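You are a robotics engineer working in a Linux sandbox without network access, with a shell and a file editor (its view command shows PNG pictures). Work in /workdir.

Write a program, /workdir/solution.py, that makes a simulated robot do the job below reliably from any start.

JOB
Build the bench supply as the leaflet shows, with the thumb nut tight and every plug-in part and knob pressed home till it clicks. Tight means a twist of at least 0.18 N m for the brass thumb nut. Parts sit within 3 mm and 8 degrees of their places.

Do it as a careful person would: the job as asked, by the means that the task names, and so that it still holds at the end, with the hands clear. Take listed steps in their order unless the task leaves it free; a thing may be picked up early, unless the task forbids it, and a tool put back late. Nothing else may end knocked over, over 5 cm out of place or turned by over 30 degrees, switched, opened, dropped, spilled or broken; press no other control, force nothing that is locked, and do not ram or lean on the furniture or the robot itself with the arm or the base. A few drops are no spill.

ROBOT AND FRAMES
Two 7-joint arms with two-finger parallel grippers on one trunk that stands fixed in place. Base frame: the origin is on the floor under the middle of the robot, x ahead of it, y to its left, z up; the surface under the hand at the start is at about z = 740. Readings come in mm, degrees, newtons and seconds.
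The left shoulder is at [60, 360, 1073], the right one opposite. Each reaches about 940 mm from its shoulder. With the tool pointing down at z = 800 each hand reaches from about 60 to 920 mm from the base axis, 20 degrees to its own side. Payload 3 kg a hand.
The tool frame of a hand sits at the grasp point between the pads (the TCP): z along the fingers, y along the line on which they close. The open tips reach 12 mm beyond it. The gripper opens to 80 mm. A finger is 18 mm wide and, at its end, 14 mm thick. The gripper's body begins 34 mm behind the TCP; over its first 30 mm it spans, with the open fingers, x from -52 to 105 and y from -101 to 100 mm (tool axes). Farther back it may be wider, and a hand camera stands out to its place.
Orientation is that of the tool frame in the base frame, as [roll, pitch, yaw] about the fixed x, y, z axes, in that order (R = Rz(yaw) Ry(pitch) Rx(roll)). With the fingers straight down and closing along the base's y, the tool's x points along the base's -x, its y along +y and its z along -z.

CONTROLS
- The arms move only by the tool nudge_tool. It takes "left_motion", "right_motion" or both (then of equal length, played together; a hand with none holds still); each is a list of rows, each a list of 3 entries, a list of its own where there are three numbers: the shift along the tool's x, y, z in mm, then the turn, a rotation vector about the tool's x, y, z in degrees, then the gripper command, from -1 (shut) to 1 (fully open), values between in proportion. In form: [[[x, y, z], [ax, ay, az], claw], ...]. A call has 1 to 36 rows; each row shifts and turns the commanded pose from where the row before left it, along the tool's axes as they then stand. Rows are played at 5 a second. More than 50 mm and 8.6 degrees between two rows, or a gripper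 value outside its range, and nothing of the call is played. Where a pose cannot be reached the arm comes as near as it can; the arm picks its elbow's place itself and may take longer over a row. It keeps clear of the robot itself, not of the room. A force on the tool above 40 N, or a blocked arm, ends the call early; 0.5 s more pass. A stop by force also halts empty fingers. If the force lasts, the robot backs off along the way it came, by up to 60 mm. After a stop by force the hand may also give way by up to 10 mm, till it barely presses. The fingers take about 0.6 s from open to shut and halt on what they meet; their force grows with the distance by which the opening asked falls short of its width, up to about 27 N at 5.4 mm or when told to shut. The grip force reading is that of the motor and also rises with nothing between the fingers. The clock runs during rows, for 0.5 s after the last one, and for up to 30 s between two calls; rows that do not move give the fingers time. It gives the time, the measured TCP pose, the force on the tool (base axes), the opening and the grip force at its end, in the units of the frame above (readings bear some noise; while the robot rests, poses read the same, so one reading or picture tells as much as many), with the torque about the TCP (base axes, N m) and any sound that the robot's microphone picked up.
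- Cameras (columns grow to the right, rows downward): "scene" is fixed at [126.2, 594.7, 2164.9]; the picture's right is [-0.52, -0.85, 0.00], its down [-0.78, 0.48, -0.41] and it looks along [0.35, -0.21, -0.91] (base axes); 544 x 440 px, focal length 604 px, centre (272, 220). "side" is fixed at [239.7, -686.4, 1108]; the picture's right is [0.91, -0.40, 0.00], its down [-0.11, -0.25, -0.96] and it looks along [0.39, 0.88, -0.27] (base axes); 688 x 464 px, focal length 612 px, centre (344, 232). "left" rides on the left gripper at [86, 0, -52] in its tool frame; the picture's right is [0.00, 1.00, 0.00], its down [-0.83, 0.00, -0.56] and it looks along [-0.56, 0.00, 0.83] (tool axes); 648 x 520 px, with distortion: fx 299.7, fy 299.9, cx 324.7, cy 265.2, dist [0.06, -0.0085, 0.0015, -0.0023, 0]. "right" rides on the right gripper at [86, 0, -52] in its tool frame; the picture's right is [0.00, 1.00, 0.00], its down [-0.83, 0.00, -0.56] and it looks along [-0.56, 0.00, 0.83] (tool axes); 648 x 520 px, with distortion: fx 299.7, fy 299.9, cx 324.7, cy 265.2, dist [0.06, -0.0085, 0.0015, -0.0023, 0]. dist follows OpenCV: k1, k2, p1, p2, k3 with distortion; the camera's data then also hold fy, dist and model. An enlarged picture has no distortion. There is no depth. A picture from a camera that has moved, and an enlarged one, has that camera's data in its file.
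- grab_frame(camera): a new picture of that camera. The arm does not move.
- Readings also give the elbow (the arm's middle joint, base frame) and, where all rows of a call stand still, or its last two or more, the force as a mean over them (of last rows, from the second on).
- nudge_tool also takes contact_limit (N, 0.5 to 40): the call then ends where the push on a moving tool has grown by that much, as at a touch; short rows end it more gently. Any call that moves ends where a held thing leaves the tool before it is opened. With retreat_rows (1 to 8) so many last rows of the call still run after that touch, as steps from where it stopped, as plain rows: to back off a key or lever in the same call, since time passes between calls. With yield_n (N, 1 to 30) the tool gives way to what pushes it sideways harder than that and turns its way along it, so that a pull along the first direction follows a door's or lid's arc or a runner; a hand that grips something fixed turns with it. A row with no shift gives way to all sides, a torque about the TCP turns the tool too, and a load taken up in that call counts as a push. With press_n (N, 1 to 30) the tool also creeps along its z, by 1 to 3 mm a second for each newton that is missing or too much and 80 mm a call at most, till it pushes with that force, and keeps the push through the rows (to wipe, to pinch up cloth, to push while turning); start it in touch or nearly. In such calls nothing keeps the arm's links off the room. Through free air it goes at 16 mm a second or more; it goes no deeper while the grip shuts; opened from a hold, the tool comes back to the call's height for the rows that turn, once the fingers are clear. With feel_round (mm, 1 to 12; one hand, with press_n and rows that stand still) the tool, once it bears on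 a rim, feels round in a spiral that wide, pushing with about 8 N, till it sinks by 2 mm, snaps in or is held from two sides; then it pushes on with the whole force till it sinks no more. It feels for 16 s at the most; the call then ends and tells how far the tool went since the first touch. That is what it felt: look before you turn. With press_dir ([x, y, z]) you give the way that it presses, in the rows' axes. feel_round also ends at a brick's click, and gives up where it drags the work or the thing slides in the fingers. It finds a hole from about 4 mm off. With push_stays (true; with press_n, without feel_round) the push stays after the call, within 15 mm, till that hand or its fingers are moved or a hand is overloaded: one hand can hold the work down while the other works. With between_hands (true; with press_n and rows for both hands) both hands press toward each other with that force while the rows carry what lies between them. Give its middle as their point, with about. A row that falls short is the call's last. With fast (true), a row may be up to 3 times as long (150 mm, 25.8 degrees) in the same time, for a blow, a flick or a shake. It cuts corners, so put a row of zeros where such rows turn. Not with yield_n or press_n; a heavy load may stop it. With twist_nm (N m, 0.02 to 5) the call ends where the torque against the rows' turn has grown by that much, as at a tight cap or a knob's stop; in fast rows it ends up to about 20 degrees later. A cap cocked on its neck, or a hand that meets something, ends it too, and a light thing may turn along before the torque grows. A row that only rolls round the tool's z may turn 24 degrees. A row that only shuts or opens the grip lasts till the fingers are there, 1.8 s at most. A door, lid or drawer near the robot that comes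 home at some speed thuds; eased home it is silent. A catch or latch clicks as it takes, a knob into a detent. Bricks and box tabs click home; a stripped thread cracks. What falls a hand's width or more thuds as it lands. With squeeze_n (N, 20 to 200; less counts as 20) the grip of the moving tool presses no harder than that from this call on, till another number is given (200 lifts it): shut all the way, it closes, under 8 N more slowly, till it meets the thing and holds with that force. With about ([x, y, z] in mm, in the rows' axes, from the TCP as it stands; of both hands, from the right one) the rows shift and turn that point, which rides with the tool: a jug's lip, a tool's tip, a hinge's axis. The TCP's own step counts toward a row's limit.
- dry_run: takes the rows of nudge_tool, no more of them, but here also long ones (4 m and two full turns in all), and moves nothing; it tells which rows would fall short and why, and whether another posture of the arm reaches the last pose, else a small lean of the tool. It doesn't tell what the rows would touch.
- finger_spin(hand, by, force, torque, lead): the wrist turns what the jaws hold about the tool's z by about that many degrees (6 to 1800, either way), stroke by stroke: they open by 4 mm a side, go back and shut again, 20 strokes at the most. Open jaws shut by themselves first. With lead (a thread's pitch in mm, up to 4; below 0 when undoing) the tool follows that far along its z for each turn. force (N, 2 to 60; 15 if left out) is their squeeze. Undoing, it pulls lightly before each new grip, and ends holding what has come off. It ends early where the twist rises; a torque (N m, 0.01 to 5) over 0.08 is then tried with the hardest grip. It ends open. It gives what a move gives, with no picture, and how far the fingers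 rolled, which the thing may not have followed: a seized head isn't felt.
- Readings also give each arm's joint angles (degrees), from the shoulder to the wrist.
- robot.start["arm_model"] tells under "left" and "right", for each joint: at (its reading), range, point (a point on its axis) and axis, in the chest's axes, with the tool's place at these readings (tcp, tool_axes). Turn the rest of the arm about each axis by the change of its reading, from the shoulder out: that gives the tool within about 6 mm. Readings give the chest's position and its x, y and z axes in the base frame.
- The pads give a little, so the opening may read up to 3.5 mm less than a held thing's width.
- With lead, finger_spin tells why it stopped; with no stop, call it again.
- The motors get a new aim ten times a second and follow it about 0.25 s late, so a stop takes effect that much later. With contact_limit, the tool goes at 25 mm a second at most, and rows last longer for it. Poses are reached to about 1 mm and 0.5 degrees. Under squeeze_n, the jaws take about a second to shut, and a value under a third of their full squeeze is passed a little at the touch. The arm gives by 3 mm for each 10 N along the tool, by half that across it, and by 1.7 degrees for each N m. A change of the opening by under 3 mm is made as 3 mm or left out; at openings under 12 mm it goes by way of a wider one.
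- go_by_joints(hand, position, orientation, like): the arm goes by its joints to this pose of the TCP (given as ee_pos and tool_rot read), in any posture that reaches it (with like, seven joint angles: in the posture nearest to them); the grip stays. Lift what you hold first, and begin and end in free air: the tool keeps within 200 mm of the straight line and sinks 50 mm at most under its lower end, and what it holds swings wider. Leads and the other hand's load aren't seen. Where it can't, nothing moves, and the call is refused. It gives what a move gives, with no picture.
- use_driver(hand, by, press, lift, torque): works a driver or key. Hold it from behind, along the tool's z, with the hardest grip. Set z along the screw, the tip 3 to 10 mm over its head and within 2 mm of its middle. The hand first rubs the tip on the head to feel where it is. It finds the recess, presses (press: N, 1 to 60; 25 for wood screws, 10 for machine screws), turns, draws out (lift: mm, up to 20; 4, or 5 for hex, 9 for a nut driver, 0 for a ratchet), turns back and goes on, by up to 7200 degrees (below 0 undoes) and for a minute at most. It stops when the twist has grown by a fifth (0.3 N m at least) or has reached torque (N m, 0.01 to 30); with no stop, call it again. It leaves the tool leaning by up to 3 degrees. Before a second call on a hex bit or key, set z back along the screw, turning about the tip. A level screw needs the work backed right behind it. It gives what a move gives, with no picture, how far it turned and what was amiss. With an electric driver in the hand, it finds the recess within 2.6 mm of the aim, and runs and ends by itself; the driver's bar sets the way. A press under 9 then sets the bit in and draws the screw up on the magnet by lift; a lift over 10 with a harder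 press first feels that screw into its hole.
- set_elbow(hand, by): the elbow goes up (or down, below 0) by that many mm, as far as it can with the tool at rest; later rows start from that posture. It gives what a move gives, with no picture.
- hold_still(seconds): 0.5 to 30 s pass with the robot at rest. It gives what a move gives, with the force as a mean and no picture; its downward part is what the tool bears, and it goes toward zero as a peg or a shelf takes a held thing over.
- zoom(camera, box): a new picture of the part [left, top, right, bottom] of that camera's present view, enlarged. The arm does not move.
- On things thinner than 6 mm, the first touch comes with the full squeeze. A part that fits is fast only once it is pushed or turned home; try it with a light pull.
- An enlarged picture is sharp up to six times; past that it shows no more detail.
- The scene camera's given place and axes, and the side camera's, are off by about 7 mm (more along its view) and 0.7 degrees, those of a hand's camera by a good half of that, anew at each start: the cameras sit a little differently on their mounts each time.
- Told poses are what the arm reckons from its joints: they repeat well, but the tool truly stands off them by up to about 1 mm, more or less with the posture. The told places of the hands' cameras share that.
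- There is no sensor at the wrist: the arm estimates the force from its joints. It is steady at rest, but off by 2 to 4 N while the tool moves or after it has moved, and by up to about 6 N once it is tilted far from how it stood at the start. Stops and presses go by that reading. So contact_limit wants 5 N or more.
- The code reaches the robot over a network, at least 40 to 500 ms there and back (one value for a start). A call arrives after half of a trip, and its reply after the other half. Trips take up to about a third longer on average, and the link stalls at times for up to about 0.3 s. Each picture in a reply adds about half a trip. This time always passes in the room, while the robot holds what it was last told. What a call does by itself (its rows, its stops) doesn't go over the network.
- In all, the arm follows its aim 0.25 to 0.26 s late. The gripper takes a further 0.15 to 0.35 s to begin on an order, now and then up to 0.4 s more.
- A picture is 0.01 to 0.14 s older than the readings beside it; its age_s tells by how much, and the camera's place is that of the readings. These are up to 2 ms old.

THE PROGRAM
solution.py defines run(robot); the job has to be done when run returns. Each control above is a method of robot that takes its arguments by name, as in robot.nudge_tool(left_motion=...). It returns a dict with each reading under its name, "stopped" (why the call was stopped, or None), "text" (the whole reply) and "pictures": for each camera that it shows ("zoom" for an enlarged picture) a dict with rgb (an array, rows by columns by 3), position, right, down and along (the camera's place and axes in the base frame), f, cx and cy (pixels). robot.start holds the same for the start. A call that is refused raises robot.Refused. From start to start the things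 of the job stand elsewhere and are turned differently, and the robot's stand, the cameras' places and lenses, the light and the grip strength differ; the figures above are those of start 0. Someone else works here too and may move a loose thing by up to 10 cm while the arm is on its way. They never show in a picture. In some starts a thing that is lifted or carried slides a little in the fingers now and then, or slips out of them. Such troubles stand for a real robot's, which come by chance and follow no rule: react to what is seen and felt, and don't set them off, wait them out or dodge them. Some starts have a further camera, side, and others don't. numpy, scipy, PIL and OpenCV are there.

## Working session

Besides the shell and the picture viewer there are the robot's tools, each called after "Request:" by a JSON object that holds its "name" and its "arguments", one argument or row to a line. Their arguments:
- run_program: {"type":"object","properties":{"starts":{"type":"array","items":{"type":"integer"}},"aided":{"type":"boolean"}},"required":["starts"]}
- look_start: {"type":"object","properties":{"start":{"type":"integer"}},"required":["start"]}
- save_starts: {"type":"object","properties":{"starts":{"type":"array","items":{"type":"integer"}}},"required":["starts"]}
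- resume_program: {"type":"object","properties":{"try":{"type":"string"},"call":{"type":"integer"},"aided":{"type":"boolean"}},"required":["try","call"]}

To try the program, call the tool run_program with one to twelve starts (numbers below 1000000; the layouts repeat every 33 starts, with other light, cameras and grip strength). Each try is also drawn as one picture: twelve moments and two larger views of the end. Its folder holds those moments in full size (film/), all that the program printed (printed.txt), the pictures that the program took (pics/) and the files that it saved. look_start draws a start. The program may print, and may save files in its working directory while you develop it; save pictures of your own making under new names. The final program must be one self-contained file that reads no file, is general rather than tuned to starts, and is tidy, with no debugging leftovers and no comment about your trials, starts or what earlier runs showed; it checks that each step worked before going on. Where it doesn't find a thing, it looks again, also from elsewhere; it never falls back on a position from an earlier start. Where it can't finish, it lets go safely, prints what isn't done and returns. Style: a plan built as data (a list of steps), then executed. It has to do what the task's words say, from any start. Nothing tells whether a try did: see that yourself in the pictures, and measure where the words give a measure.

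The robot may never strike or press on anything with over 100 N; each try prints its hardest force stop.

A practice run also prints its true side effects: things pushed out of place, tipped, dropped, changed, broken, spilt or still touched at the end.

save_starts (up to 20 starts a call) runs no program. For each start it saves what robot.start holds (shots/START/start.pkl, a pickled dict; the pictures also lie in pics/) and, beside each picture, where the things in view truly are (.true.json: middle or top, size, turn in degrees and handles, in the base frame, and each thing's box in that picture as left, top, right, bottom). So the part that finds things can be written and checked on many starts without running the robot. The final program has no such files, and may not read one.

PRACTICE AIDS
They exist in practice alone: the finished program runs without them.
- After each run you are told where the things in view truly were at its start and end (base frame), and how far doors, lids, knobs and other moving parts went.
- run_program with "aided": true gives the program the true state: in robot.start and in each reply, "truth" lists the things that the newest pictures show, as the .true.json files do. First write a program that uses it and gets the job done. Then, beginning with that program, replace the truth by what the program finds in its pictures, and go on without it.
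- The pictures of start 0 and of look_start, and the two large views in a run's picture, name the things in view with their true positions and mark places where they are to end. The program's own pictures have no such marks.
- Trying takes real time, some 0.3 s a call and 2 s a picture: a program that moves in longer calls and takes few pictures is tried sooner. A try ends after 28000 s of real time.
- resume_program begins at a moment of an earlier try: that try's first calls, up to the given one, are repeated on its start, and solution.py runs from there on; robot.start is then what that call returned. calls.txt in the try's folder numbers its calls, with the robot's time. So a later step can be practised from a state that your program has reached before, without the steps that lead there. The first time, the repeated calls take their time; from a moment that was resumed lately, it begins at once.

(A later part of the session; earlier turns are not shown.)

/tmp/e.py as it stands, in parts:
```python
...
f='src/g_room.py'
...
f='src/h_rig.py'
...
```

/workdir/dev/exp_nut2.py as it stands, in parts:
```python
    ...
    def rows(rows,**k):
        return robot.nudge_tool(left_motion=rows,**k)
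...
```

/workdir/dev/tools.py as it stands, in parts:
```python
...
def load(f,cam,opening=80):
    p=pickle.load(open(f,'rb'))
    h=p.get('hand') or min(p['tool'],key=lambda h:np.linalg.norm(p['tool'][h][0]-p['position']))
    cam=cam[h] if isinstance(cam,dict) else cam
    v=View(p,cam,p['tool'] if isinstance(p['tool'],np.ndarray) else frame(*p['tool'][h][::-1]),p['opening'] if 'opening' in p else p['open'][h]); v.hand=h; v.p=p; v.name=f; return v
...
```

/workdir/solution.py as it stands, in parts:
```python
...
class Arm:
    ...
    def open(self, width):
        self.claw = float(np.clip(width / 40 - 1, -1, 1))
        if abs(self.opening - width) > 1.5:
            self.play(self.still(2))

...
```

Request:
{"name": "run_program", "arguments": {
  "starts": [37,39,41,42,46,47,53,55,61,62,77,100],
  "aided": false
}}

```text
start 37: the program ran to its end; ended at 2673 s after 1163 calls; force stops 1, the hardest at 40 N; side effects: none; picture: runs/039_start37/film.png
truly, at the start (base frame, mm): supply chassis middle [616.0, 194.0, 786.0], turned -90.0 degrees; ring transformer middle [748.0, 555.0, 766.0], turned -90.0 degrees; clamp disc middle [862.0, 461.0, 746.0], turned -21.0 degrees; brass thumb nut middle [739.0, 254.0, 759.0], turned -128.0 degrees; finned regulator middle [575.0, -147.0, 763.0], turned -37.0 degrees; finned regulator middle [745.0, -253.0, 751.0], turned -178.0 degrees; fan cassette middle [748.0, -86.0, 761.0], turned 154.0 degrees; square rectifier middle [512.0, 604.0, 755.0], turned -94.0 degrees; blue capacitor middle [471.0, 361.0, 751.0], turned 119.0 degrees; blue capacitor middle [817.0, 573.0, 751.0], turned -178.0 degrees; blue capacitor middle [512.0, 446.0, 763.0], turned 75.0 degrees; blue capacitor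 middle [838.0, 530.0, 751.0], turned -138.0 degrees; orange relay middle [812.0, -87.0, 750.0], turned -53.0 degrees; orange relay middle [639.0, -28.0, 762.0], turned -164.0 degrees; red blade fuse middle [707.0, 607.0, 750.0], turned 74.0 degrees; blue blade fuse middle [538.0, 625.0, 745.0], turned -146.0 degrees
truly, at the end (base frame, mm): supply chassis middle [615.0, 194.0, 786.0], turned -90.0 degrees; ring transformer middle [676.0, 297.0, 782.0], turned -145.0 degrees; clamp disc middle [676.0, 297.0, 802.0], turned -17.0 degrees; brass thumb nut middle [676.0, 297.0, 815.0], turned -159.0 degrees; finned regulator middle [676.0, 214.0, 788.0], turned -90.0 degrees; finned regulator middle [675.0, 149.0, 788.0], turned 89.0 degrees; fan cassette middle [675.0, 82.0, 800.0], turned 90.0 degrees; square rectifier middle [610.0, 312.0, 776.0], turned 180.0 degrees; blue capacitor middle [613.0, 146.0, 787.0], turned -132.0 degrees; blue capacitor middle [613.0, 186.0, 786.0], turned 64.0 degrees; blue capacitor middle [614.0, 266.0, 786.0], turned -37.0 degrees; blue capacitor middle [614.0, 226.0, 787.0], turned 172.0 degrees; orange relay middle [609.0, 108.0, 786.0], turned 90.0 degrees; orange relay middle [609.0, 69.0, 786.0], turned -90.0 degrees; red blade fuse middle [552.0, 317.0, 786.0], turned 90.0 degrees; blue blade fuse middle [552.0, 283.0, 787.0], turned 90.0 degrees
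ring transformer: the ring transformer is not where it was seen
capacitor: the left hand was stopped: stopped (left hand): the held thing left the tool; the commanded pose is now the measured one

start 39: the program ran to its end; ended at 2151 s after 1068 calls; force stops 0; side effects: none; picture: runs/039_start39/film.png
truly, at the start (base frame, mm): supply chassis middle [616.0, 194.0, 786.0], turned -90.0 degrees; ring transformer middle [758.0, 575.0, 766.0], turned -63.0 degrees; clamp disc middle [697.0, 673.0, 746.0], turned -63.0 degrees; brass thumb nut middle [740.0, 245.0, 759.0], turned -103.0 degrees; finned regulator middle [509.0, 10.0, 763.0], turned 104.0 degrees; finned regulator middle [477.0, -122.0, 759.0], turned 42.0 degrees; fan cassette middle [746.0, -126.0, 761.0], turned 179.0 degrees; square rectifier middle [612.0, 399.0, 760.0], turned 118.0 degrees; blue capacitor middle [667.0, 571.0, 763.0], turned 163.0 degrees; blue capacitor middle [631.0, 582.0, 763.0], turned -5.0 degrees; blue capacitor middle [410.0, 387.0, 751.0], turned 176.0 degrees; blue capacitor middle [474.0, 169.0, 757.0], turned -139.0 degrees; orange relay middle [618.0, -2.0, 762.0], turned 71.0 degrees; orange relay middle [657.0, -189.0, 762.0], turned -69.0 degrees; red blade fuse middle [556.0, 583.0, 757.0], turned 93.0 degrees; blue blade fuse middle [812.0, 430.0, 745.0], turned -127.0 degrees
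truly, at the end (base frame, mm): supply chassis middle [616.0, 194.0, 786.0], turned -90.0 degrees; ring transformer middle [676.0, 297.0, 782.0], turned -133.0 degrees; clamp disc middle [675.0, 297.0, 802.0], turned -5.0 degrees; brass thumb nut middle [676.0, 297.0, 815.0], turned -127.0 degrees; finned regulator middle [676.0, 214.0, 788.0], turned 90.0 degrees; finned regulator middle [675.0, 149.0, 788.0], turned 90.0 degrees; fan cassette middle [675.0, 82.0, 800.0], turned 89.0 degrees; square rectifier middle [610.0, 312.0, 776.0], turned 180.0 degrees; blue capacitor middle [614.0, 186.0, 786.0], turned 126.0 degrees; blue capacitor middle [613.0, 146.0, 787.0], turned 144.0 degrees; blue capacitor middle [614.0, 226.0, 786.0], turned -165.0 degrees; blue capacitor middle [614.0, 266.0, 786.0], turned -73.0 degrees; orange relay middle [609.0, 70.0, 785.0], turned 90.0 degrees; orange relay middle [609.0, 108.0, 786.0], turned -90.0 degrees; red blade fuse middle [552.0, 317.0, 787.0], turned -90.0 degrees; blue blade fuse middle [552.0, 283.0, 787.0], turned 90.0 degrees
ring transformer: the left hand was stopped: stopped (left hand): the held thing left the tool; the commanded pose is now the measured one

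start 41: the program ran to its end; ended at 2248 s after 1093 calls; force stops 0; side effects: none; picture: runs/039_start41/film.png
truly, at the start (base frame, mm): supply chassis middle [616.0, 244.0, 786.0], turned -90.0 degrees; ring transformer middle [706.0, 688.0, 754.0], turned -38.0 degrees; clamp disc middle [846.0, 576.0, 746.0], turned -18.0 degrees; brass thumb nut middle [701.0, 444.0, 759.0], turned -173.0 degrees; finned regulator middle [682.0, -22.0, 763.0], turned 57.0 degrees; finned regulator middle [582.0, -89.0, 763.0], turned 63.0 degrees; fan cassette middle [647.0, -111.0, 761.0], turned -162.0 degrees; square rectifier middle [601.0, 452.0, 760.0], turned -123.0 degrees; blue capacitor middle [577.0, 676.0, 751.0], turned 33.0 degrees; blue capacitor middle [603.0, 586.0, 763.0], turned -6.0 degrees; blue capacitor middle [465.0, 294.0, 751.0], turned -147.0 degrees; blue capacitor middle [439.0, 423.0, 751.0], turned 67.0 degrees; orange relay middle [792.0, -176.0, 750.0], turned -73.0 degrees; orange relay middle [480.0, -44.0, 758.0], turned -180.0 degrees; red blade fuse middle [624.0, 527.0, 757.0], turned -3.0 degrees; blue blade fuse middle [740.0, 237.0, 757.0], turned -96.0 degrees
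truly, at the end (base frame, mm): supply chassis middle [616.0, 244.0, 786.0], turned -90.0 degrees; ring transformer middle [676.0, 348.0, 782.0], turned 39.0 degrees; clamp disc middle [676.0, 347.0, 802.0], turned -113.0 degrees; brass thumb nut middle [676.0, 347.0, 815.0], turned 76.0 degrees; finned regulator middle [676.0, 199.0, 788.0], turned 90.0 degrees; finned regulator middle [676.0, 264.0, 788.0], turned 90.0 degrees; fan cassette middle [676.0, 132.0, 800.0], turned 90.0 degrees; square rectifier middle [610.0, 362.0, 776.0], turned -90.0 degrees; blue capacitor middle [614.0, 196.0, 786.0], turned 39.0 degrees; blue capacitor middle [613.0, 237.0, 787.0], turned 166.0 degrees; blue capacitor middle [614.0, 316.0, 787.0], turned -13.0 degrees; blue capacitor middle [614.0, 276.0, 786.0], turned -50.0 degrees; orange relay middle [610.0, 158.0, 786.0], turned -90.0 degrees; orange relay middle [609.0, 119.0, 786.0], turned -90.0 degrees; red blade fuse middle [552.0, 367.0, 786.0], turned -90.0 degrees; blue blade fuse middle [552.0, 333.0, 787.0], turned 90.0 degrees
clamp disc: no clear way for the left hand
clamp disc: no clear way for the left hand

start 42: the program ran to its end; ended at 2617 s after 1168 calls; force stops 0; side effects: none; picture: runs/039_start42/film.png
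truly, at the start (base frame, mm): supply chassis middle [666.0, 194.0, 786.0], turned -90.0 degrees; ring transformer middle [842.0, 603.0, 762.0], turned -99.0 degrees; clamp disc middle [647.0, 598.0, 757.0], turned 58.0 degrees; brass thumb nut middle [764.0, 543.0, 759.0], turned 141.0 degrees; finned regulator middle [703.0, -151.0, 763.0], turned 53.0 degrees; finned regulator middle [559.0, -11.0, 763.0], turned 102.0 degrees; fan cassette middle [523.0, -164.0, 757.0], turned -180.0 degrees; square rectifier middle [626.0, 443.0, 760.0], turned -77.0 degrees; blue capacitor middle [674.0, 555.0, 763.0], turned 104.0 degrees; blue capacitor middle [773.0, 408.0, 763.0], turned 172.0 degrees; blue capacitor middle [503.0, 342.0, 751.0], turned 67.0 degrees; blue capacitor middle [533.0, 627.0, 751.0], turned 151.0 degrees; orange relay middle [584.0, -179.0, 762.0], turned -62.0 degrees; orange relay middle [870.0, -155.0, 750.0], turned -106.0 degrees; red blade fuse middle [762.0, 613.0, 749.0], turned 73.0 degrees; blue blade fuse middle [556.0, 563.0, 757.0], turned -40.0 degrees
truly, at the end (base frame, mm): supply chassis middle [666.0, 194.0, 786.0], turned -90.0 degrees; ring transformer middle [726.0, 297.0, 782.0], turned -81.0 degrees; clamp disc middle [726.0, 297.0, 802.0], turned -25.0 degrees; brass thumb nut middle [727.0, 297.0, 815.0], turned 121.0 degrees; finned regulator middle [726.0, 149.0, 788.0], turned 90.0 degrees; finned regulator middle [726.0, 214.0, 788.0], turned 90.0 degrees; fan cassette middle [726.0, 82.0, 800.0], turned 90.0 degrees; square rectifier middle [661.0, 312.0, 776.0], turned 180.0 degrees; blue capacitor middle [664.0, 186.0, 787.0], turned -52.0 degrees; blue capacitor middle [664.0, 226.0, 786.0], turned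 -150.0 degrees; blue capacitor middle [664.0, 266.0, 786.0], turned -37.0 degrees; blue capacitor middle [664.0, 146.0, 786.0], turned 133.0 degrees; orange relay middle [660.0, 69.0, 785.0], turned -90.0 degrees; orange relay middle [660.0, 108.0, 786.0], turned -90.0 degrees; red blade fuse middle [603.0, 316.0, 787.0], turned -90.0 degrees; blue blade fuse middle [603.0, 282.0, 787.0], turned 90.0 degrees
ring transformer: the left hand was stopped: stopped (left hand): the held thing left the tool; the commanded pose is now the measured one
yellow fuse: the yellow fuse is not where it was seen

start 46: the program ran to its end; ended at 2291 s after 1157 calls; force stops 0; side effects: none; picture: runs/039_start46/film.png
truly, at the start (base frame, mm): supply chassis middle [616.0, 194.0, 786.0], turned -90.0 degrees; ring transformer middle [826.0, 443.0, 754.0], turned -146.0 degrees; clamp disc middle [385.0, 191.0, 746.0], turned -179.0 degrees; brass thumb nut middle [644.0, 591.0, 759.0], turned 159.0 degrees; finned regulator middle [821.0, -90.0, 751.0], turned -23.0 degrees; finned regulator middle [438.0, -85.0, 751.0], turned 110.0 degrees; fan cassette middle [519.0, -161.0, 761.0], turned 95.0 degrees; square rectifier middle [587.0, 605.0, 755.0], turned 172.0 degrees; blue capacitor middle [468.0, 453.0, 751.0], turned -157.0 degrees; blue capacitor middle [747.0, 98.0, 763.0], turned -142.0 degrees; blue capacitor middle [738.0, 463.0, 763.0], turned 76.0 degrees; blue capacitor middle [750.0, 186.0, 763.0], turned -142.0 degrees; orange relay middle [783.0, -248.0, 750.0], turned -110.0 degrees; orange relay middle [697.0, -91.0, 762.0], turned -168.0 degrees; red blade fuse middle [556.0, 431.0, 757.0], turned -60.0 degrees; blue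 blade fuse middle [453.0, 403.0, 745.0], turned 123.0 degrees
truly, at the end (base frame, mm): supply chassis middle [615.0, 195.0, 786.0], turned -90.0 degrees; ring transformer middle [675.0, 297.0, 782.0], turned -122.0 degrees; clamp disc middle [675.0, 298.0, 802.0], turned -26.0 degrees; brass thumb nut middle [675.0, 298.0, 815.0], turned 85.0 degrees; finned regulator middle [675.0, 215.0, 788.0], turned -90.0 degrees; finned regulator middle [675.0, 150.0, 788.0], turned 90.0 degrees; fan cassette middle [675.0, 83.0, 800.0], turned 90.0 degrees; square rectifier middle [609.0, 313.0, 776.0], turned 180.0 degrees; blue capacitor middle [613.0, 186.0, 786.0], turned 162.0 degrees; blue capacitor middle [614.0, 266.0, 787.0], turned 107.0 degrees; blue capacitor middle [613.0, 147.0, 786.0], turned 119.0 degrees; blue capacitor middle [613.0, 227.0, 787.0], turned 140.0 degrees; orange relay middle [609.0, 108.0, 786.0], turned 90.0 degrees; orange relay middle [609.0, 70.0, 786.0], turned -90.0 degrees; red blade fuse middle [552.0, 317.0, 786.0], turned 90.0 degrees; blue blade fuse middle [551.0, 283.0, 787.0], turned 90.0 degrees
regulator: the right hand was stopped: stopped in row 2 (right hand): the held thing left the tool; the commanded pose is now the measured one

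start 47: the program ran to its end; ended at 2190 s after 1127 calls; force stops 0; side effects: none; picture: runs/039_start47/film.png
truly, at the start (base frame, mm): supply chassis middle [616.0, 244.0, 786.0], turned -90.0 degrees; ring transformer middle [753.0, 599.0, 766.0], turned 100.0 degrees; clamp disc middle [643.0, 715.0, 746.0], turned -104.0 degrees; brass thumb nut middle [495.0, 439.0, 759.0], turned -179.0 degrees; finned regulator middle [742.0, 147.0, 763.0], turned 180.0 degrees; finned regulator middle [666.0, -195.0, 751.0], turned 9.0 degrees; fan cassette middle [774.0, -131.0, 761.0], turned -70.0 degrees; square rectifier middle [720.0, 524.0, 760.0], turned 44.0 degrees; blue capacitor middle [738.0, 224.0, 763.0], turned -24.0 degrees; blue capacitor middle [414.0, 680.0, 751.0], turned -52.0 degrees; blue capacitor middle [469.0, 515.0, 751.0], turned 159.0 degrees; blue capacitor middle [582.0, 583.0, 763.0], turned -60.0 degrees; orange relay middle [492.0, -90.0, 762.0], turned 178.0 degrees; orange relay middle [580.0, 54.0, 762.0], turned -133.0 degrees; red blade fuse middle [450.0, 282.0, 745.0], turned 81.0 degrees; blue blade fuse middle [544.0, 665.0, 745.0], turned -61.0 degrees
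truly, at the end (base frame, mm): supply chassis middle [616.0, 244.0, 786.0], turned -90.0 degrees; ring transformer middle [675.0, 347.0, 782.0], turned 45.0 degrees; clamp disc middle [675.0, 347.0, 802.0], turned -35.0 degrees; brass thumb nut middle [676.0, 347.0, 815.0], turned -33.0 degrees; finned regulator middle [676.0, 199.0, 788.0], turned 90.0 degrees; finned regulator middle [676.0, 264.0, 788.0], turned 90.0 degrees; fan cassette middle [676.0, 132.0, 800.0], turned -90.0 degrees; square rectifier middle [610.0, 362.0, 776.0], turned 90.0 degrees; blue capacitor middle [614.0, 196.0, 786.0], turned -176.0 degrees; blue capacitor middle [614.0, 236.0, 786.0], turned -60.0 degrees; blue capacitor middle [614.0, 316.0, 787.0], turned 160.0 degrees; blue capacitor middle [614.0, 276.0, 786.0], turned -120.0 degrees; orange relay middle [610.0, 157.0, 785.0], turned -90.0 degrees; orange relay middle [609.0, 119.0, 785.0], turned -90.0 degrees; red blade fuse middle [551.0, 366.0, 786.0], turned -90.0 degrees; blue blade fuse middle [552.0, 332.0, 787.0], turned 90.0 degrees
thumb nut: the fingers met something
fan: the capacitor is not where it was seen
regulator: the left hand was stopped: stopped in row 2 (left hand): the held thing left the tool; the commanded pose is now the measured one

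start 53: the program ran to its end; ended at 2513 s after 1179 calls; force stops 1, the hardest at 40 N; side effects: none; picture: runs/039_start53/film.png
truly, at the start (base frame, mm): supply chassis middle [616.0, 194.0, 786.0], turned -90.0 degrees; ring transformer middle [822.0, 550.0, 754.0], turned 160.0 degrees; clamp disc middle [720.0, 416.0, 758.0], turned -114.0 degrees; brass thumb nut middle [682.0, 548.0, 759.0], turned 121.0 degrees; finned regulator middle [736.0, -63.0, 763.0], turned -119.0 degrees; finned regulator middle [495.0, -163.0, 763.0], turned 180.0 degrees; fan cassette middle [624.0, -168.0, 761.0], turned 166.0 degrees; square rectifier middle [817.0, 431.0, 748.0], turned 59.0 degrees; blue capacitor middle [743.0, 634.0, 751.0], turned 164.0 degrees; blue capacitor middle [468.0, 368.0, 751.0], turned 69.0 degrees; blue capacitor middle [663.0, 652.0, 751.0], turned -108.0 degrees; blue capacitor middle [469.0, 172.0, 751.0], turned -157.0 degrees; orange relay middle [716.0, -256.0, 750.0], turned 27.0 degrees; orange relay middle [832.0, -112.0, 750.0], turned -130.0 degrees; red blade fuse middle [461.0, 511.0, 745.0], turned 69.0 degrees; blue blade fuse middle [591.0, 423.0, 757.0], turned 79.0 degrees
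truly, at the end (base frame, mm): supply chassis middle [616.0, 194.0, 786.0], turned -90.0 degrees; ring transformer middle [676.0, 298.0, 782.0], turned 178.0 degrees; clamp disc middle [675.0, 298.0, 802.0], turned 0.0 degrees; brass thumb nut middle [676.0, 297.0, 815.0], turned 141.0 degrees; finned regulator middle [676.0, 149.0, 788.0], turned 90.0 degrees; finned regulator middle [676.0, 214.0, 788.0], turned 90.0 degrees; fan cassette middle [676.0, 82.0, 800.0], turned 90.0 degrees; square rectifier middle [610.0, 312.0, 776.0], turned 90.0 degrees; blue capacitor middle [614.0, 146.0, 787.0], turned 151.0 degrees; blue capacitor middle [614.0, 226.0, 787.0], turned 139.0 degrees; blue capacitor middle [614.0, 187.0, 787.0], turned 41.0 degrees; blue capacitor middle [614.0, 266.0, 786.0], turned -129.0 degrees; orange relay middle [610.0, 69.0, 786.0], turned -89.0 degrees; orange relay middle [610.0, 108.0, 785.0], turned 90.0 degrees; red blade fuse middle [551.0, 316.0, 787.0], turned -90.0 degrees; blue blade fuse middle [552.0, 282.0, 786.0], turned 90.0 degrees
clamp disc: the left hand was stopped: stopped in row 2 (left hand): the force on the tool passed its limit at 40 N (the readings are from after the stop); the commanded pose is now the measured one
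relay: it has moved in the fingers
terminal: the fingers met something

start 55: the program ran to its end; ended at 1992 s after 1128 calls; force stops 0; side effects: none; picture: runs/039_start55/film.png
truly, at the start (base frame, mm): supply chassis middle [616.0, 194.0, 786.0], turned -90.0 degrees; ring transformer middle [649.0, 475.0, 766.0], turned -62.0 degrees; clamp disc middle [838.0, 535.0, 746.0], turned 164.0 degrees; brass thumb nut middle [502.0, 386.0, 759.0], turned 83.0 degrees; finned regulator middle [615.0, -141.0, 763.0], turned 170.0 degrees; finned regulator middle [693.0, -72.0, 763.0], turned -120.0 degrees; fan cassette middle [740.0, -253.0, 749.0], turned -91.0 degrees; square rectifier middle [493.0, 536.0, 760.0], turned 168.0 degrees; blue capacitor middle [510.0, 622.0, 751.0], turned 86.0 degrees; blue capacitor middle [533.0, 653.0, 751.0], turned 94.0 degrees; blue capacitor middle [552.0, 510.0, 763.0], turned 11.0 degrees; blue capacitor middle [727.0, 668.0, 751.0], turned 54.0 degrees; orange relay middle [816.0, -105.0, 750.0], turned -125.0 degrees; orange relay middle [447.0, 114.0, 750.0], turned 161.0 degrees; red blade fuse middle [568.0, 421.0, 757.0], turned -130.0 degrees; blue blade fuse middle [752.0, 188.0, 757.0], turned -10.0 degrees
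truly, at the end (base frame, mm): supply chassis middle [616.0, 194.0, 786.0], turned -90.0 degrees; ring transformer middle [675.0, 297.0, 782.0], turned -129.0 degrees; clamp disc middle [675.0, 297.0, 802.0], turned -140.0 degrees; brass thumb nut middle [676.0, 297.0, 815.0], turned -128.0 degrees; finned regulator middle [676.0, 214.0, 788.0], turned 90.0 degrees; finned regulator middle [676.0, 149.0, 788.0], turned 90.0 degrees; fan cassette middle [676.0, 82.0, 800.0], turned 90.0 degrees; square rectifier middle [610.0, 312.0, 776.0], turned -180.0 degrees; blue capacitor middle [614.0, 226.0, 786.0], turned 36.0 degrees; blue capacitor middle [614.0, 186.0, 786.0], turned -174.0 degrees; blue capacitor middle [614.0, 266.0, 787.0], turned -35.0 degrees; blue capacitor middle [614.0, 146.0, 786.0], turned 95.0 degrees; orange relay middle [610.0, 108.0, 785.0], turned -90.0 degrees; orange relay middle [610.0, 69.0, 786.0], turned -90.0 degrees; red blade fuse middle [551.0, 316.0, 786.0], turned 90.0 degrees; blue blade fuse middle [552.0, 282.0, 787.0], turned -90.0 degrees
regulator: the right hand was stopped: stopped (right hand): the held thing left the tool; the commanded pose is now the measured one

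start 61: the program ran to its end; ended at 2116 s after 1091 calls; force stops 0; side effects: none; picture: runs/039_start61/film.png
truly, at the start (base frame, mm): supply chassis middle [666.0, 194.0, 786.0], turned -90.0 degrees; ring transformer middle [617.0, 631.0, 754.0], turned 31.0 degrees; clamp disc middle [723.0, 401.0, 758.0], turned -22.0 degrees; brass thumb nut middle [793.0, 151.0, 759.0], turned 1.0 degrees; finned regulator middle [657.0, -157.0, 763.0], turned 64.0 degrees; finned regulator middle [522.0, -146.0, 758.0], turned -148.0 degrees; fan cassette middle [870.0, -92.0, 756.0], turned 0.0 degrees; square rectifier middle [780.0, 579.0, 760.0], turned -111.0 degrees; blue capacitor middle [794.0, 233.0, 763.0], turned 19.0 degrees; blue capacitor middle [517.0, 582.0, 751.0], turned -7.0 degrees; blue capacitor middle [507.0, 289.0, 751.0], turned 57.0 degrees; blue capacitor middle [707.0, 634.0, 751.0], turned 49.0 degrees; orange relay middle [748.0, 4.0, 762.0], turned 134.0 degrees; orange relay middle [554.0, -86.0, 762.0], turned 90.0 degrees; red blade fuse middle [623.0, 531.0, 757.0], turned 66.0 degrees; blue blade fuse middle [704.0, 474.0, 757.0], turned -1.0 degrees
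truly, at the end (base frame, mm): supply chassis middle [666.0, 194.0, 786.0], turned -90.0 degrees; ring transformer middle [727.0, 298.0, 782.0], turned 99.0 degrees; clamp disc middle [726.0, 298.0, 802.0], turned 69.0 degrees; brass thumb nut middle [726.0, 297.0, 815.0], turned -37.0 degrees; finned regulator middle [726.0, 149.0, 788.0], turned 90.0 degrees; finned regulator middle [726.0, 214.0, 788.0], turned 90.0 degrees; fan cassette middle [726.0, 82.0, 800.0], turned -90.0 degrees; square rectifier middle [660.0, 312.0, 776.0], turned -91.0 degrees; blue capacitor middle [664.0, 226.0, 786.0], turned 69.0 degrees; blue capacitor middle [664.0, 186.0, 787.0], turned 64.0 degrees; blue capacitor middle [664.0, 266.0, 786.0], turned 174.0 degrees; blue capacitor middle [664.0, 146.0, 787.0], turned 117.0 degrees; orange relay middle [660.0, 107.0, 785.0], turned -90.0 degrees; orange relay middle [660.0, 69.0, 785.0], turned -90.0 degrees; red blade fuse middle [602.0, 316.0, 786.0], turned -90.0 degrees; blue blade fuse middle [602.0, 282.0, 786.0], turned -90.0 degrees
ring transformer: the ring transformer is not where it was seen

start 62: the program ran to its end; ended at 2262 s after 1120 calls; force stops 0; side effects: none; picture: runs/039_start62/film.png
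truly, at the start (base frame, mm): supply chassis middle [666.0, 194.0, 786.0], turned -90.0 degrees; ring transformer middle [809.0, 557.0, 766.0], turned -157.0 degrees; clamp disc middle [810.0, 469.0, 758.0], turned 135.0 degrees; brass thumb nut middle [686.0, 456.0, 759.0], turned -36.0 degrees; finned regulator middle [795.0, -199.0, 763.0], turned -106.0 degrees; finned regulator middle [507.0, -72.0, 751.0], turned 100.0 degrees; fan cassette middle [747.0, -130.0, 761.0], turned 157.0 degrees; square rectifier middle [633.0, 632.0, 748.0], turned -99.0 degrees; blue capacitor middle [785.0, 219.0, 763.0], turned -156.0 degrees; blue capacitor middle [669.0, 405.0, 763.0], turned 148.0 degrees; blue capacitor middle [790.0, 317.0, 763.0], turned 14.0 degrees; blue capacitor middle [389.0, 368.0, 751.0], turned -180.0 degrees; orange relay middle [714.0, -246.0, 750.0], turned -68.0 degrees; orange relay middle [622.0, -187.0, 762.0], turned 13.0 degrees; red blade fuse middle [534.0, 428.0, 754.0], turned -180.0 degrees; blue blade fuse middle [510.0, 283.0, 745.0], turned 7.0 degrees
truly, at the end (base frame, mm): supply chassis middle [665.0, 194.0, 786.0], turned -90.0 degrees; ring transformer middle [725.0, 298.0, 782.0], turned -104.0 degrees; clamp disc middle [725.0, 297.0, 802.0], turned 156.0 degrees; brass thumb nut middle [725.0, 297.0, 815.0], turned -118.0 degrees; finned regulator middle [726.0, 149.0, 788.0], turned 90.0 degrees; finned regulator middle [725.0, 214.0, 788.0], turned 90.0 degrees; fan cassette middle [726.0, 82.0, 800.0], turned 90.0 degrees; square rectifier middle [659.0, 312.0, 776.0], turned -180.0 degrees; blue capacitor middle [663.0, 266.0, 787.0], turned 112.0 degrees; blue capacitor middle [664.0, 146.0, 787.0], turned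 163.0 degrees; blue capacitor middle [663.0, 186.0, 786.0], turned 106.0 degrees; blue capacitor middle [663.0, 226.0, 786.0], turned 109.0 degrees; orange relay middle [660.0, 107.0, 785.0], turned -89.0 degrees; orange relay middle [659.0, 69.0, 785.0], turned -90.0 degrees; red blade fuse middle [601.0, 316.0, 787.0], turned 90.0 degrees; blue blade fuse middle [601.0, 282.0, 787.0], turned 90.0 degrees
regulator: the left hand was stopped: stopped in row 2 (left hand): the held thing left the tool; the commanded pose is now the measured one
relay: the right hand was stopped: stopped in row 2 (right hand): the held thing left the tool; the commanded pose is now the measured one

start 77: the program ran to its end; ended at 2194 s after 1116 calls; force stops 0; side effects: none; picture: runs/039_start77/film.png
truly, at the start (base frame, mm): supply chassis middle [616.0, 344.0, 786.0], turned -90.0 degrees; ring transformer middle [531.0, 796.0, 754.0], turned 24.0 degrees; clamp disc middle [372.0, 743.0, 746.0], turned 64.0 degrees; brass thumb nut middle [629.0, 731.0, 759.0], turned 1.0 degrees; finned regulator middle [556.0, 24.0, 763.0], turned 5.0 degrees; finned regulator middle [502.0, 144.0, 763.0], turned 117.0 degrees; fan cassette middle [840.0, -5.0, 749.0], turned 119.0 degrees; square rectifier middle [565.0, 725.0, 760.0], turned -102.0 degrees; blue capacitor middle [563.0, 579.0, 763.0], turned -103.0 degrees; blue capacitor middle [482.0, 369.0, 759.0], turned -180.0 degrees; blue capacitor middle [786.0, 715.0, 763.0], turned -152.0 degrees; blue capacitor middle [742.0, 382.0, 763.0], turned -133.0 degrees; orange relay middle [764.0, 48.0, 762.0], turned 123.0 degrees; orange relay middle [747.0, 159.0, 762.0], turned -121.0 degrees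; red blade fuse middle [468.0, 397.0, 745.0], turned -31.0 degrees; blue blade fuse middle [734.0, 307.0, 757.0], turned 175.0 degrees
truly, at the end (base frame, mm): supply chassis middle [616.0, 345.0, 786.0], turned -90.0 degrees; ring transformer middle [676.0, 448.0, 782.0], turned 20.0 degrees; clamp disc middle [676.0, 447.0, 802.0], turned 6.0 degrees; brass thumb nut middle [676.0, 447.0, 815.0], turned -91.0 degrees; finned regulator middle [675.0, 299.0, 788.0], turned -90.0 degrees; finned regulator middle [676.0, 364.0, 788.0], turned 90.0 degrees; fan cassette middle [675.0, 232.0, 800.0], turned 90.0 degrees; square rectifier middle [610.0, 463.0, 776.0], turned 0.0 degrees; blue capacitor middle [614.0, 337.0, 787.0], turned 128.0 degrees; blue capacitor middle [614.0, 377.0, 786.0], turned -146.0 degrees; blue capacitor middle [613.0, 297.0, 786.0], turned 122.0 degrees; blue capacitor middle [614.0, 417.0, 786.0], turned -114.0 degrees; orange relay middle [609.0, 258.0, 785.0], turned -90.0 degrees; orange relay middle [609.0, 220.0, 785.0], turned -90.0 degrees; red blade fuse middle [552.0, 467.0, 787.0], turned 90.0 degrees; blue blade fuse middle [552.0, 433.0, 787.0], turned -90.0 degrees

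start 100: the program ran to its end; ended at 2865 s after 1297 calls; force stops 0; side effects: none; picture: runs/039_start100/film.png
truly, at the start (base frame, mm): supply chassis middle [666.0, 244.0, 786.0], turned -90.0 degrees; ring transformer middle [767.0, 679.0, 754.0], turned -46.0 degrees; clamp disc middle [368.0, 389.0, 746.0], turned -174.0 degrees; brass thumb nut middle [585.0, 500.0, 759.0], turned -134.0 degrees; finned regulator middle [506.0, 220.0, 751.0], turned -11.0 degrees; finned regulator middle [714.0, 42.0, 763.0], turned -118.0 degrees; fan cassette middle [639.0, 2.0, 761.0], turned -178.0 degrees; square rectifier middle [836.0, 521.0, 760.0], turned 39.0 degrees; blue capacitor middle [552.0, 494.0, 763.0], turned 35.0 degrees; blue capacitor middle [517.0, 571.0, 751.0], turned -176.0 degrees; blue capacitor middle [729.0, 460.0, 763.0], turned 33.0 degrees; blue capacitor middle [498.0, 418.0, 751.0], turned -23.0 degrees; orange relay middle [583.0, -86.0, 762.0], turned -177.0 degrees; orange relay middle [522.0, 115.0, 750.0], turned 4.0 degrees; red blade fuse middle [668.0, 585.0, 757.0], turned 57.0 degrees; blue blade fuse middle [511.0, 278.0, 745.0], turned -133.0 degrees
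truly, at the end (base frame, mm): supply chassis middle [666.0, 244.0, 786.0], turned -90.0 degrees; ring transformer middle [725.0, 347.0, 782.0], turned -101.0 degrees; clamp disc middle [726.0, 348.0, 802.0], turned -104.0 degrees; brass thumb nut middle [726.0, 347.0, 815.0], turned 8.0 degrees; finned regulator middle [726.0, 199.0, 788.0], turned -90.0 degrees; finned regulator middle [726.0, 264.0, 788.0], turned 90.0 degrees; fan cassette middle [725.0, 132.0, 800.0], turned 90.0 degrees; square rectifier middle [660.0, 362.0, 776.0], turned 0.0 degrees; blue capacitor middle [664.0, 276.0, 787.0], turned 157.0 degrees; blue capacitor middle [664.0, 236.0, 786.0], turned 13.0 degrees; blue capacitor middle [664.0, 196.0, 786.0], turned -103.0 degrees; blue capacitor middle [664.0, 316.0, 786.0], turned 102.0 degrees; orange relay middle [659.0, 157.0, 785.0], turned -90.0 degrees; orange relay middle [659.0, 119.0, 786.0], turned -90.0 degrees; red blade fuse middle [602.0, 367.0, 787.0], turned -90.0 degrees; blue blade fuse middle [602.0, 333.0, 786.0], turned -90.0 degrees
capacitor: the left hand was stopped: stopped (left hand): the held thing left the tool; the commanded pose is now the measured one
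capacitor: the capacitor is not where it was seen
capacitor: the right hand was stopped: stopped in row 2 (right hand): the held thing left the tool; the commanded pose is now the measured one
terminal: the left hand was stopped: stopped (left hand): the held thing left the tool; the commanded pose is now the measured one
```

```bash
cd /workdir; cmp solution.py runs/039_start100/solution.py && echo same; grep -c 'left the tool' runs/039_*/printed.txt | tr '\n' ' '; grep -l Stopped runs/039_*/printed.txt runs/035_*/printed.txt
cat > dev/endpics.py <<'E'
import sys,glob,json,cv2,numpy as np
out=sys.argv[1]; rows=[]
for d in sys.argv[2:]:
    pics=sorted(glob.glob(f'/workdir/runs/{d}/pics/*zoom.png'),key=lambda f:int(f.split('/')[-1].split('_')[0]))
    wide=[p for p in pics if json.load(open(p[:-3]+'json'))['f']<320]
    fin=sorted(glob.glob(f'/workdir/runs/{d}/film/*.png'))[-1]
    tiles=[]
    for p in (fin,wide[-2],pics[-1]):
        im=cv2.imread(p)
        if p is fin:
            g=im.astype(int); m=((g[...,1]>g[...,2]+25)&(g[...,1]>g[...,0]+8)).astype(np.uint8)
            n,l,s,c=cv2.connectedComponentsWithStats(cv2.dilate(m,np.ones((5,5)))); k=1+s[1:,4].argmax(); x,y=c[k].astype(int); w=int(s[k,2]*.62)
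            im=im[max(0,y-int(w*.8)):y+int(w*.8),max(0,x-w):x+w]
        tiles.append((255*(cv2.resize(im,(420,336),interpolation=cv2.INTER_CUBIC)/255.)**.7).astype(np.uint8))
    r=np.hstack(tiles); cv2.putText(r,d,(4,18),0,.6,(0,255,255),2); rows.append(r)
cv2.imwrite(out,np.vstack(rows))
E
python3 dev/endpics.py pics/e1.png 039_start{37,39,41,42}; python3 dev/endpics.py pics/e2.png 039_start{46,47,53,55}; python3 dev/endpics.py pics/e3.png 039_start{61,62,77,100}
```

```text
same
runs/039_start100/printed.txt:3 runs/039_start37/printed.txt:1 runs/039_start39/printed.txt:1 runs/039_start41/printed.txt:0 runs/039_start42/printed.txt:1 runs/039_start46/printed.txt:1 runs/039_start47/printed.txt:1 runs/039_start53/printed.txt:0 runs/039_start55/printed.txt:1 runs/039_start61/printed.txt:0 runs/039_start62/printed.txt:2 runs/039_start77/printed.txt:0 
```

View /workdir/pics/e1.png

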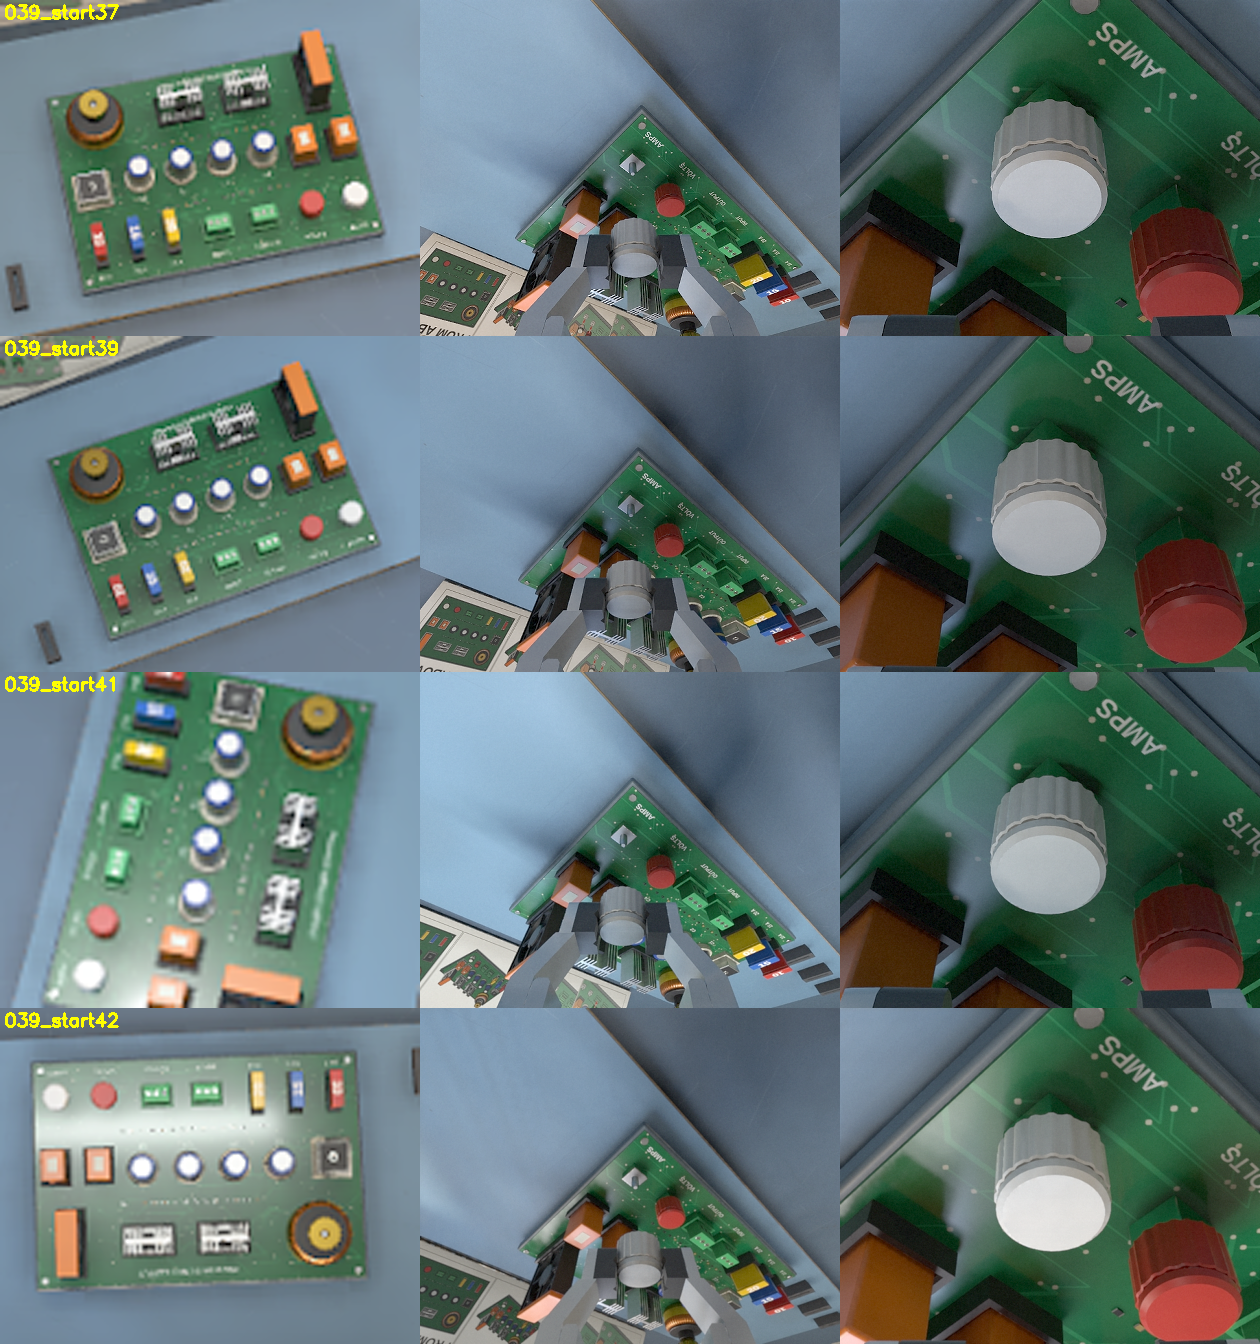

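View /workdir/pics/e2.png

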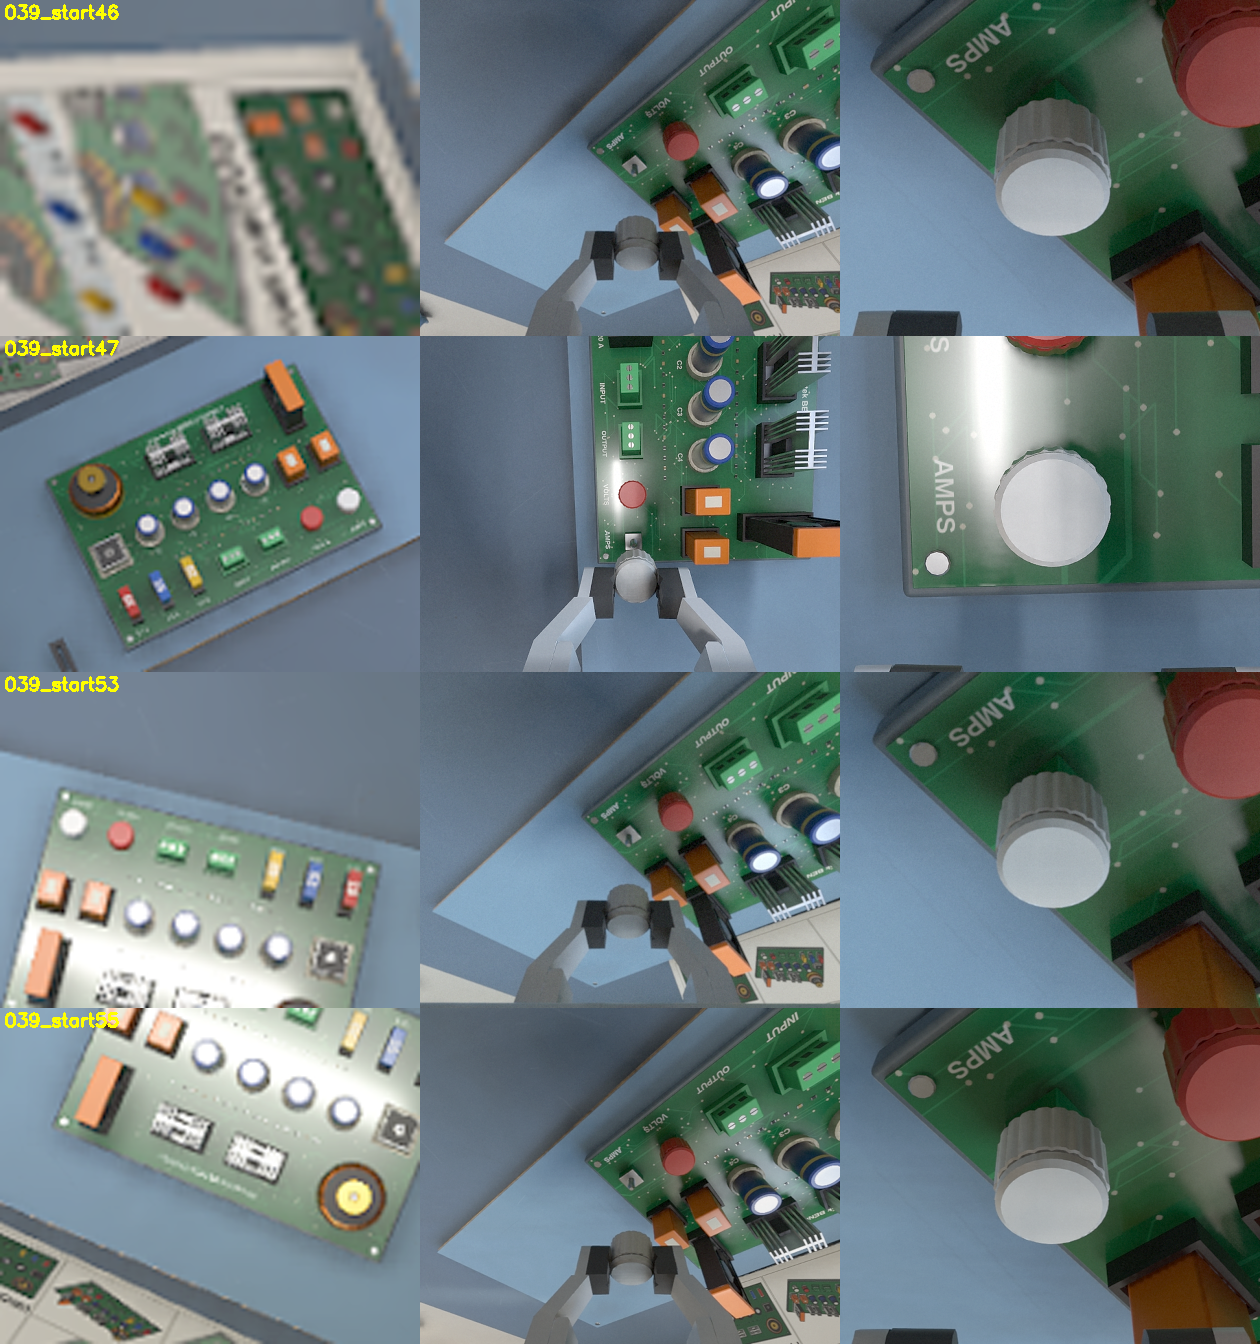

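View /workdir/pics/e3.png

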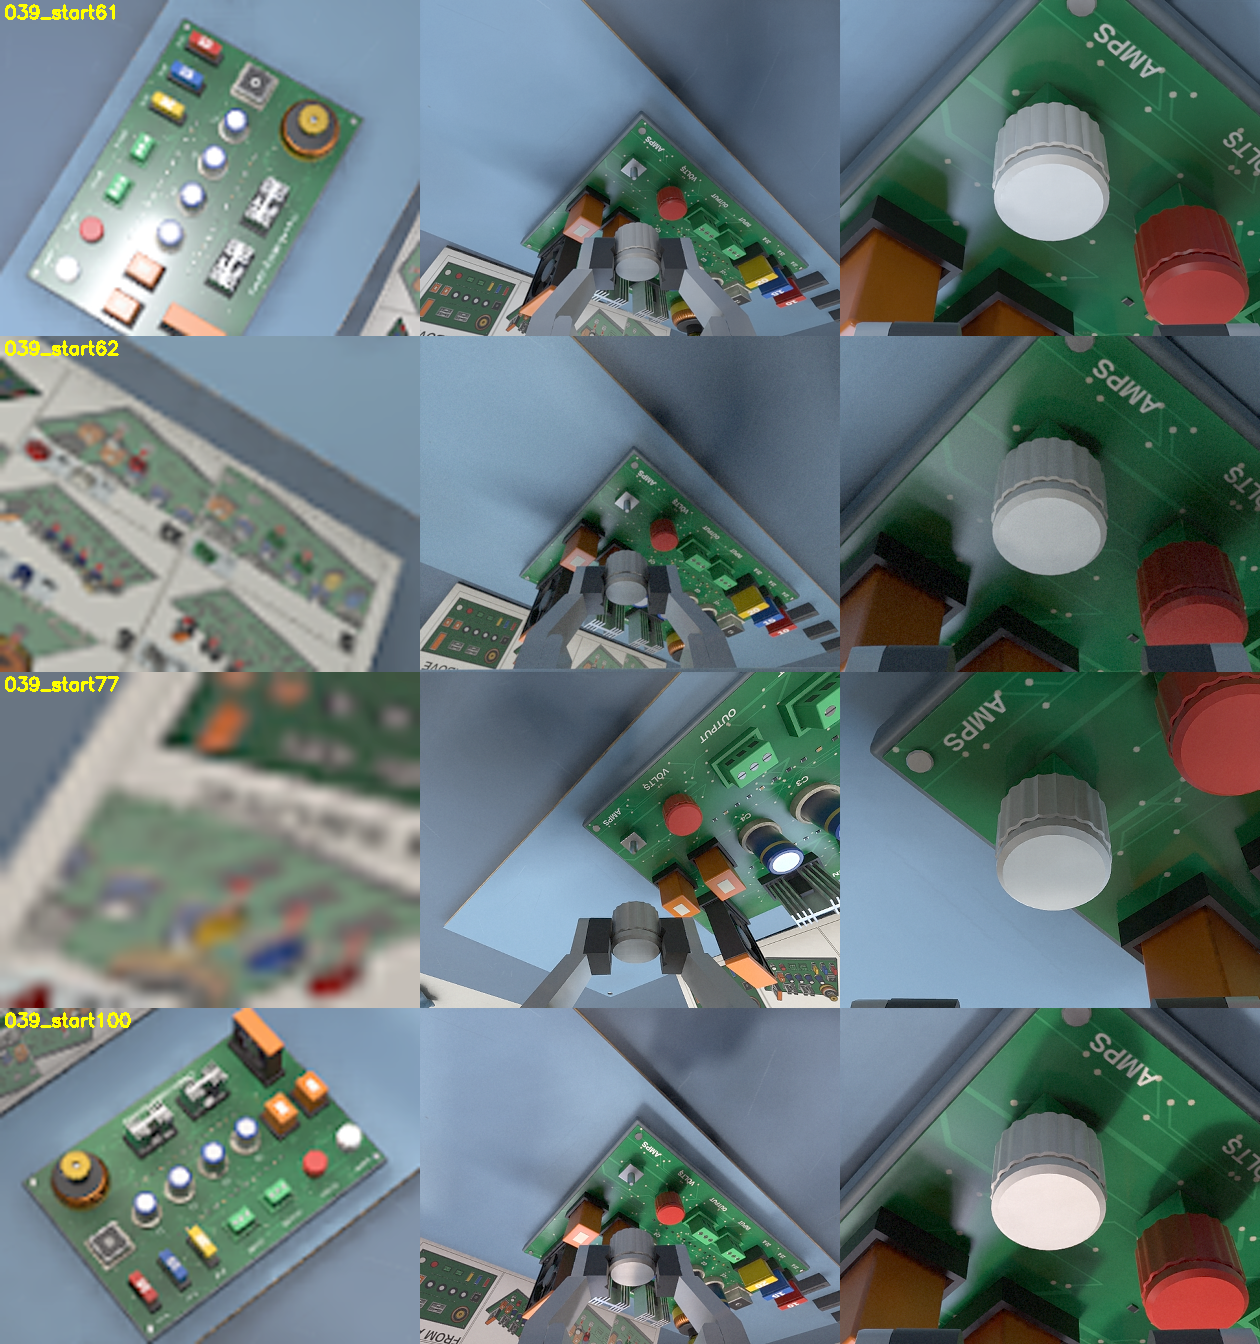

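```bash
cd /workdir; python3 - <<'E'
import glob,json,cv2,numpy as np
B={'039_start46':(615,195),'039_start77':(616,345),'039_start62':(665,194),'039_start55':(616,194),'035_start23':(613,239),'035_start24':(616,245),'035_start25':(616,294),'035_start26':(616,244),'035_start27':(616,194),'035_start30':(615,194),'035_start31':(666,194),'035_start32':(616,244)}
T=[]
for d,(x,y) in B.items():
    j=json.load(open(f'runs/{d}/pics/000_scene.json')); im=cv2.imread(sorted(glob.glob(f'runs/{d}/film/*.png'))[-1]); s=im.shape[1]/cv2.imread(f'runs/{d}/pics/000_scene.png').shape[1]
    P=np.array([(x+a,y+b,785) for a,b in ((175,175),(175,-175),(-175,-175),(-175,175))])-j['position']
    uv=s*np.c_[j['cx']+j['f']*(P@j['right'])/(P@j['along']),j['cy']+j['f']*(P@j['down'])/(P@j['along'])]
    H=cv2.getPerspectiveTransform(np.float32(uv),np.float32([(0,0),(340,0),(340,340),(0,340)]))
    t=(255*(cv2.warpPerspective(im,H,(340,340),flags=cv2.INTER_CUBIC)/255.)**.8).astype(np.uint8); cv2.putText(t,d,(4,18),0,.6,(0,255,255),2); T.append(t)
cv2.imwrite('pics/e4.png',np.vstack([np.hstack(T[i:i+4]) for i in (0,4,8)]))
E
cmp solution.py runs/039_start100/solution.py && echo "solution.py is the tested file"; grep -n -i -E 'truth|pickle|imwrite|imread|with open|TODO|start [0-9]|trial' solution.py; cat runs/039_*/printed.txt | grep -c 'left the tool'; cat runs/039_*/printed.txt | grep -c 'met something'
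```

```text
solution.py is the tested file
713:    """Improves the best unlike ones of many poses by random trials; gives them, the best first."""
725:        trials = settle(jittered(np.repeat(poses, 30, axis=0), scale * used * spread, random, axes))
726:        trial_scores = merit(trials).reshape(len(poses), 30)
727:        best = trial_scores.argmax(1)
728:        better = trial_scores.max(1) > scores
729:        poses[better] = trials.reshape(-1, 30, 4, 4)[better, best[better]]
730:        scores = np.maximum(scores, trial_scores.max(1))
11
2
```

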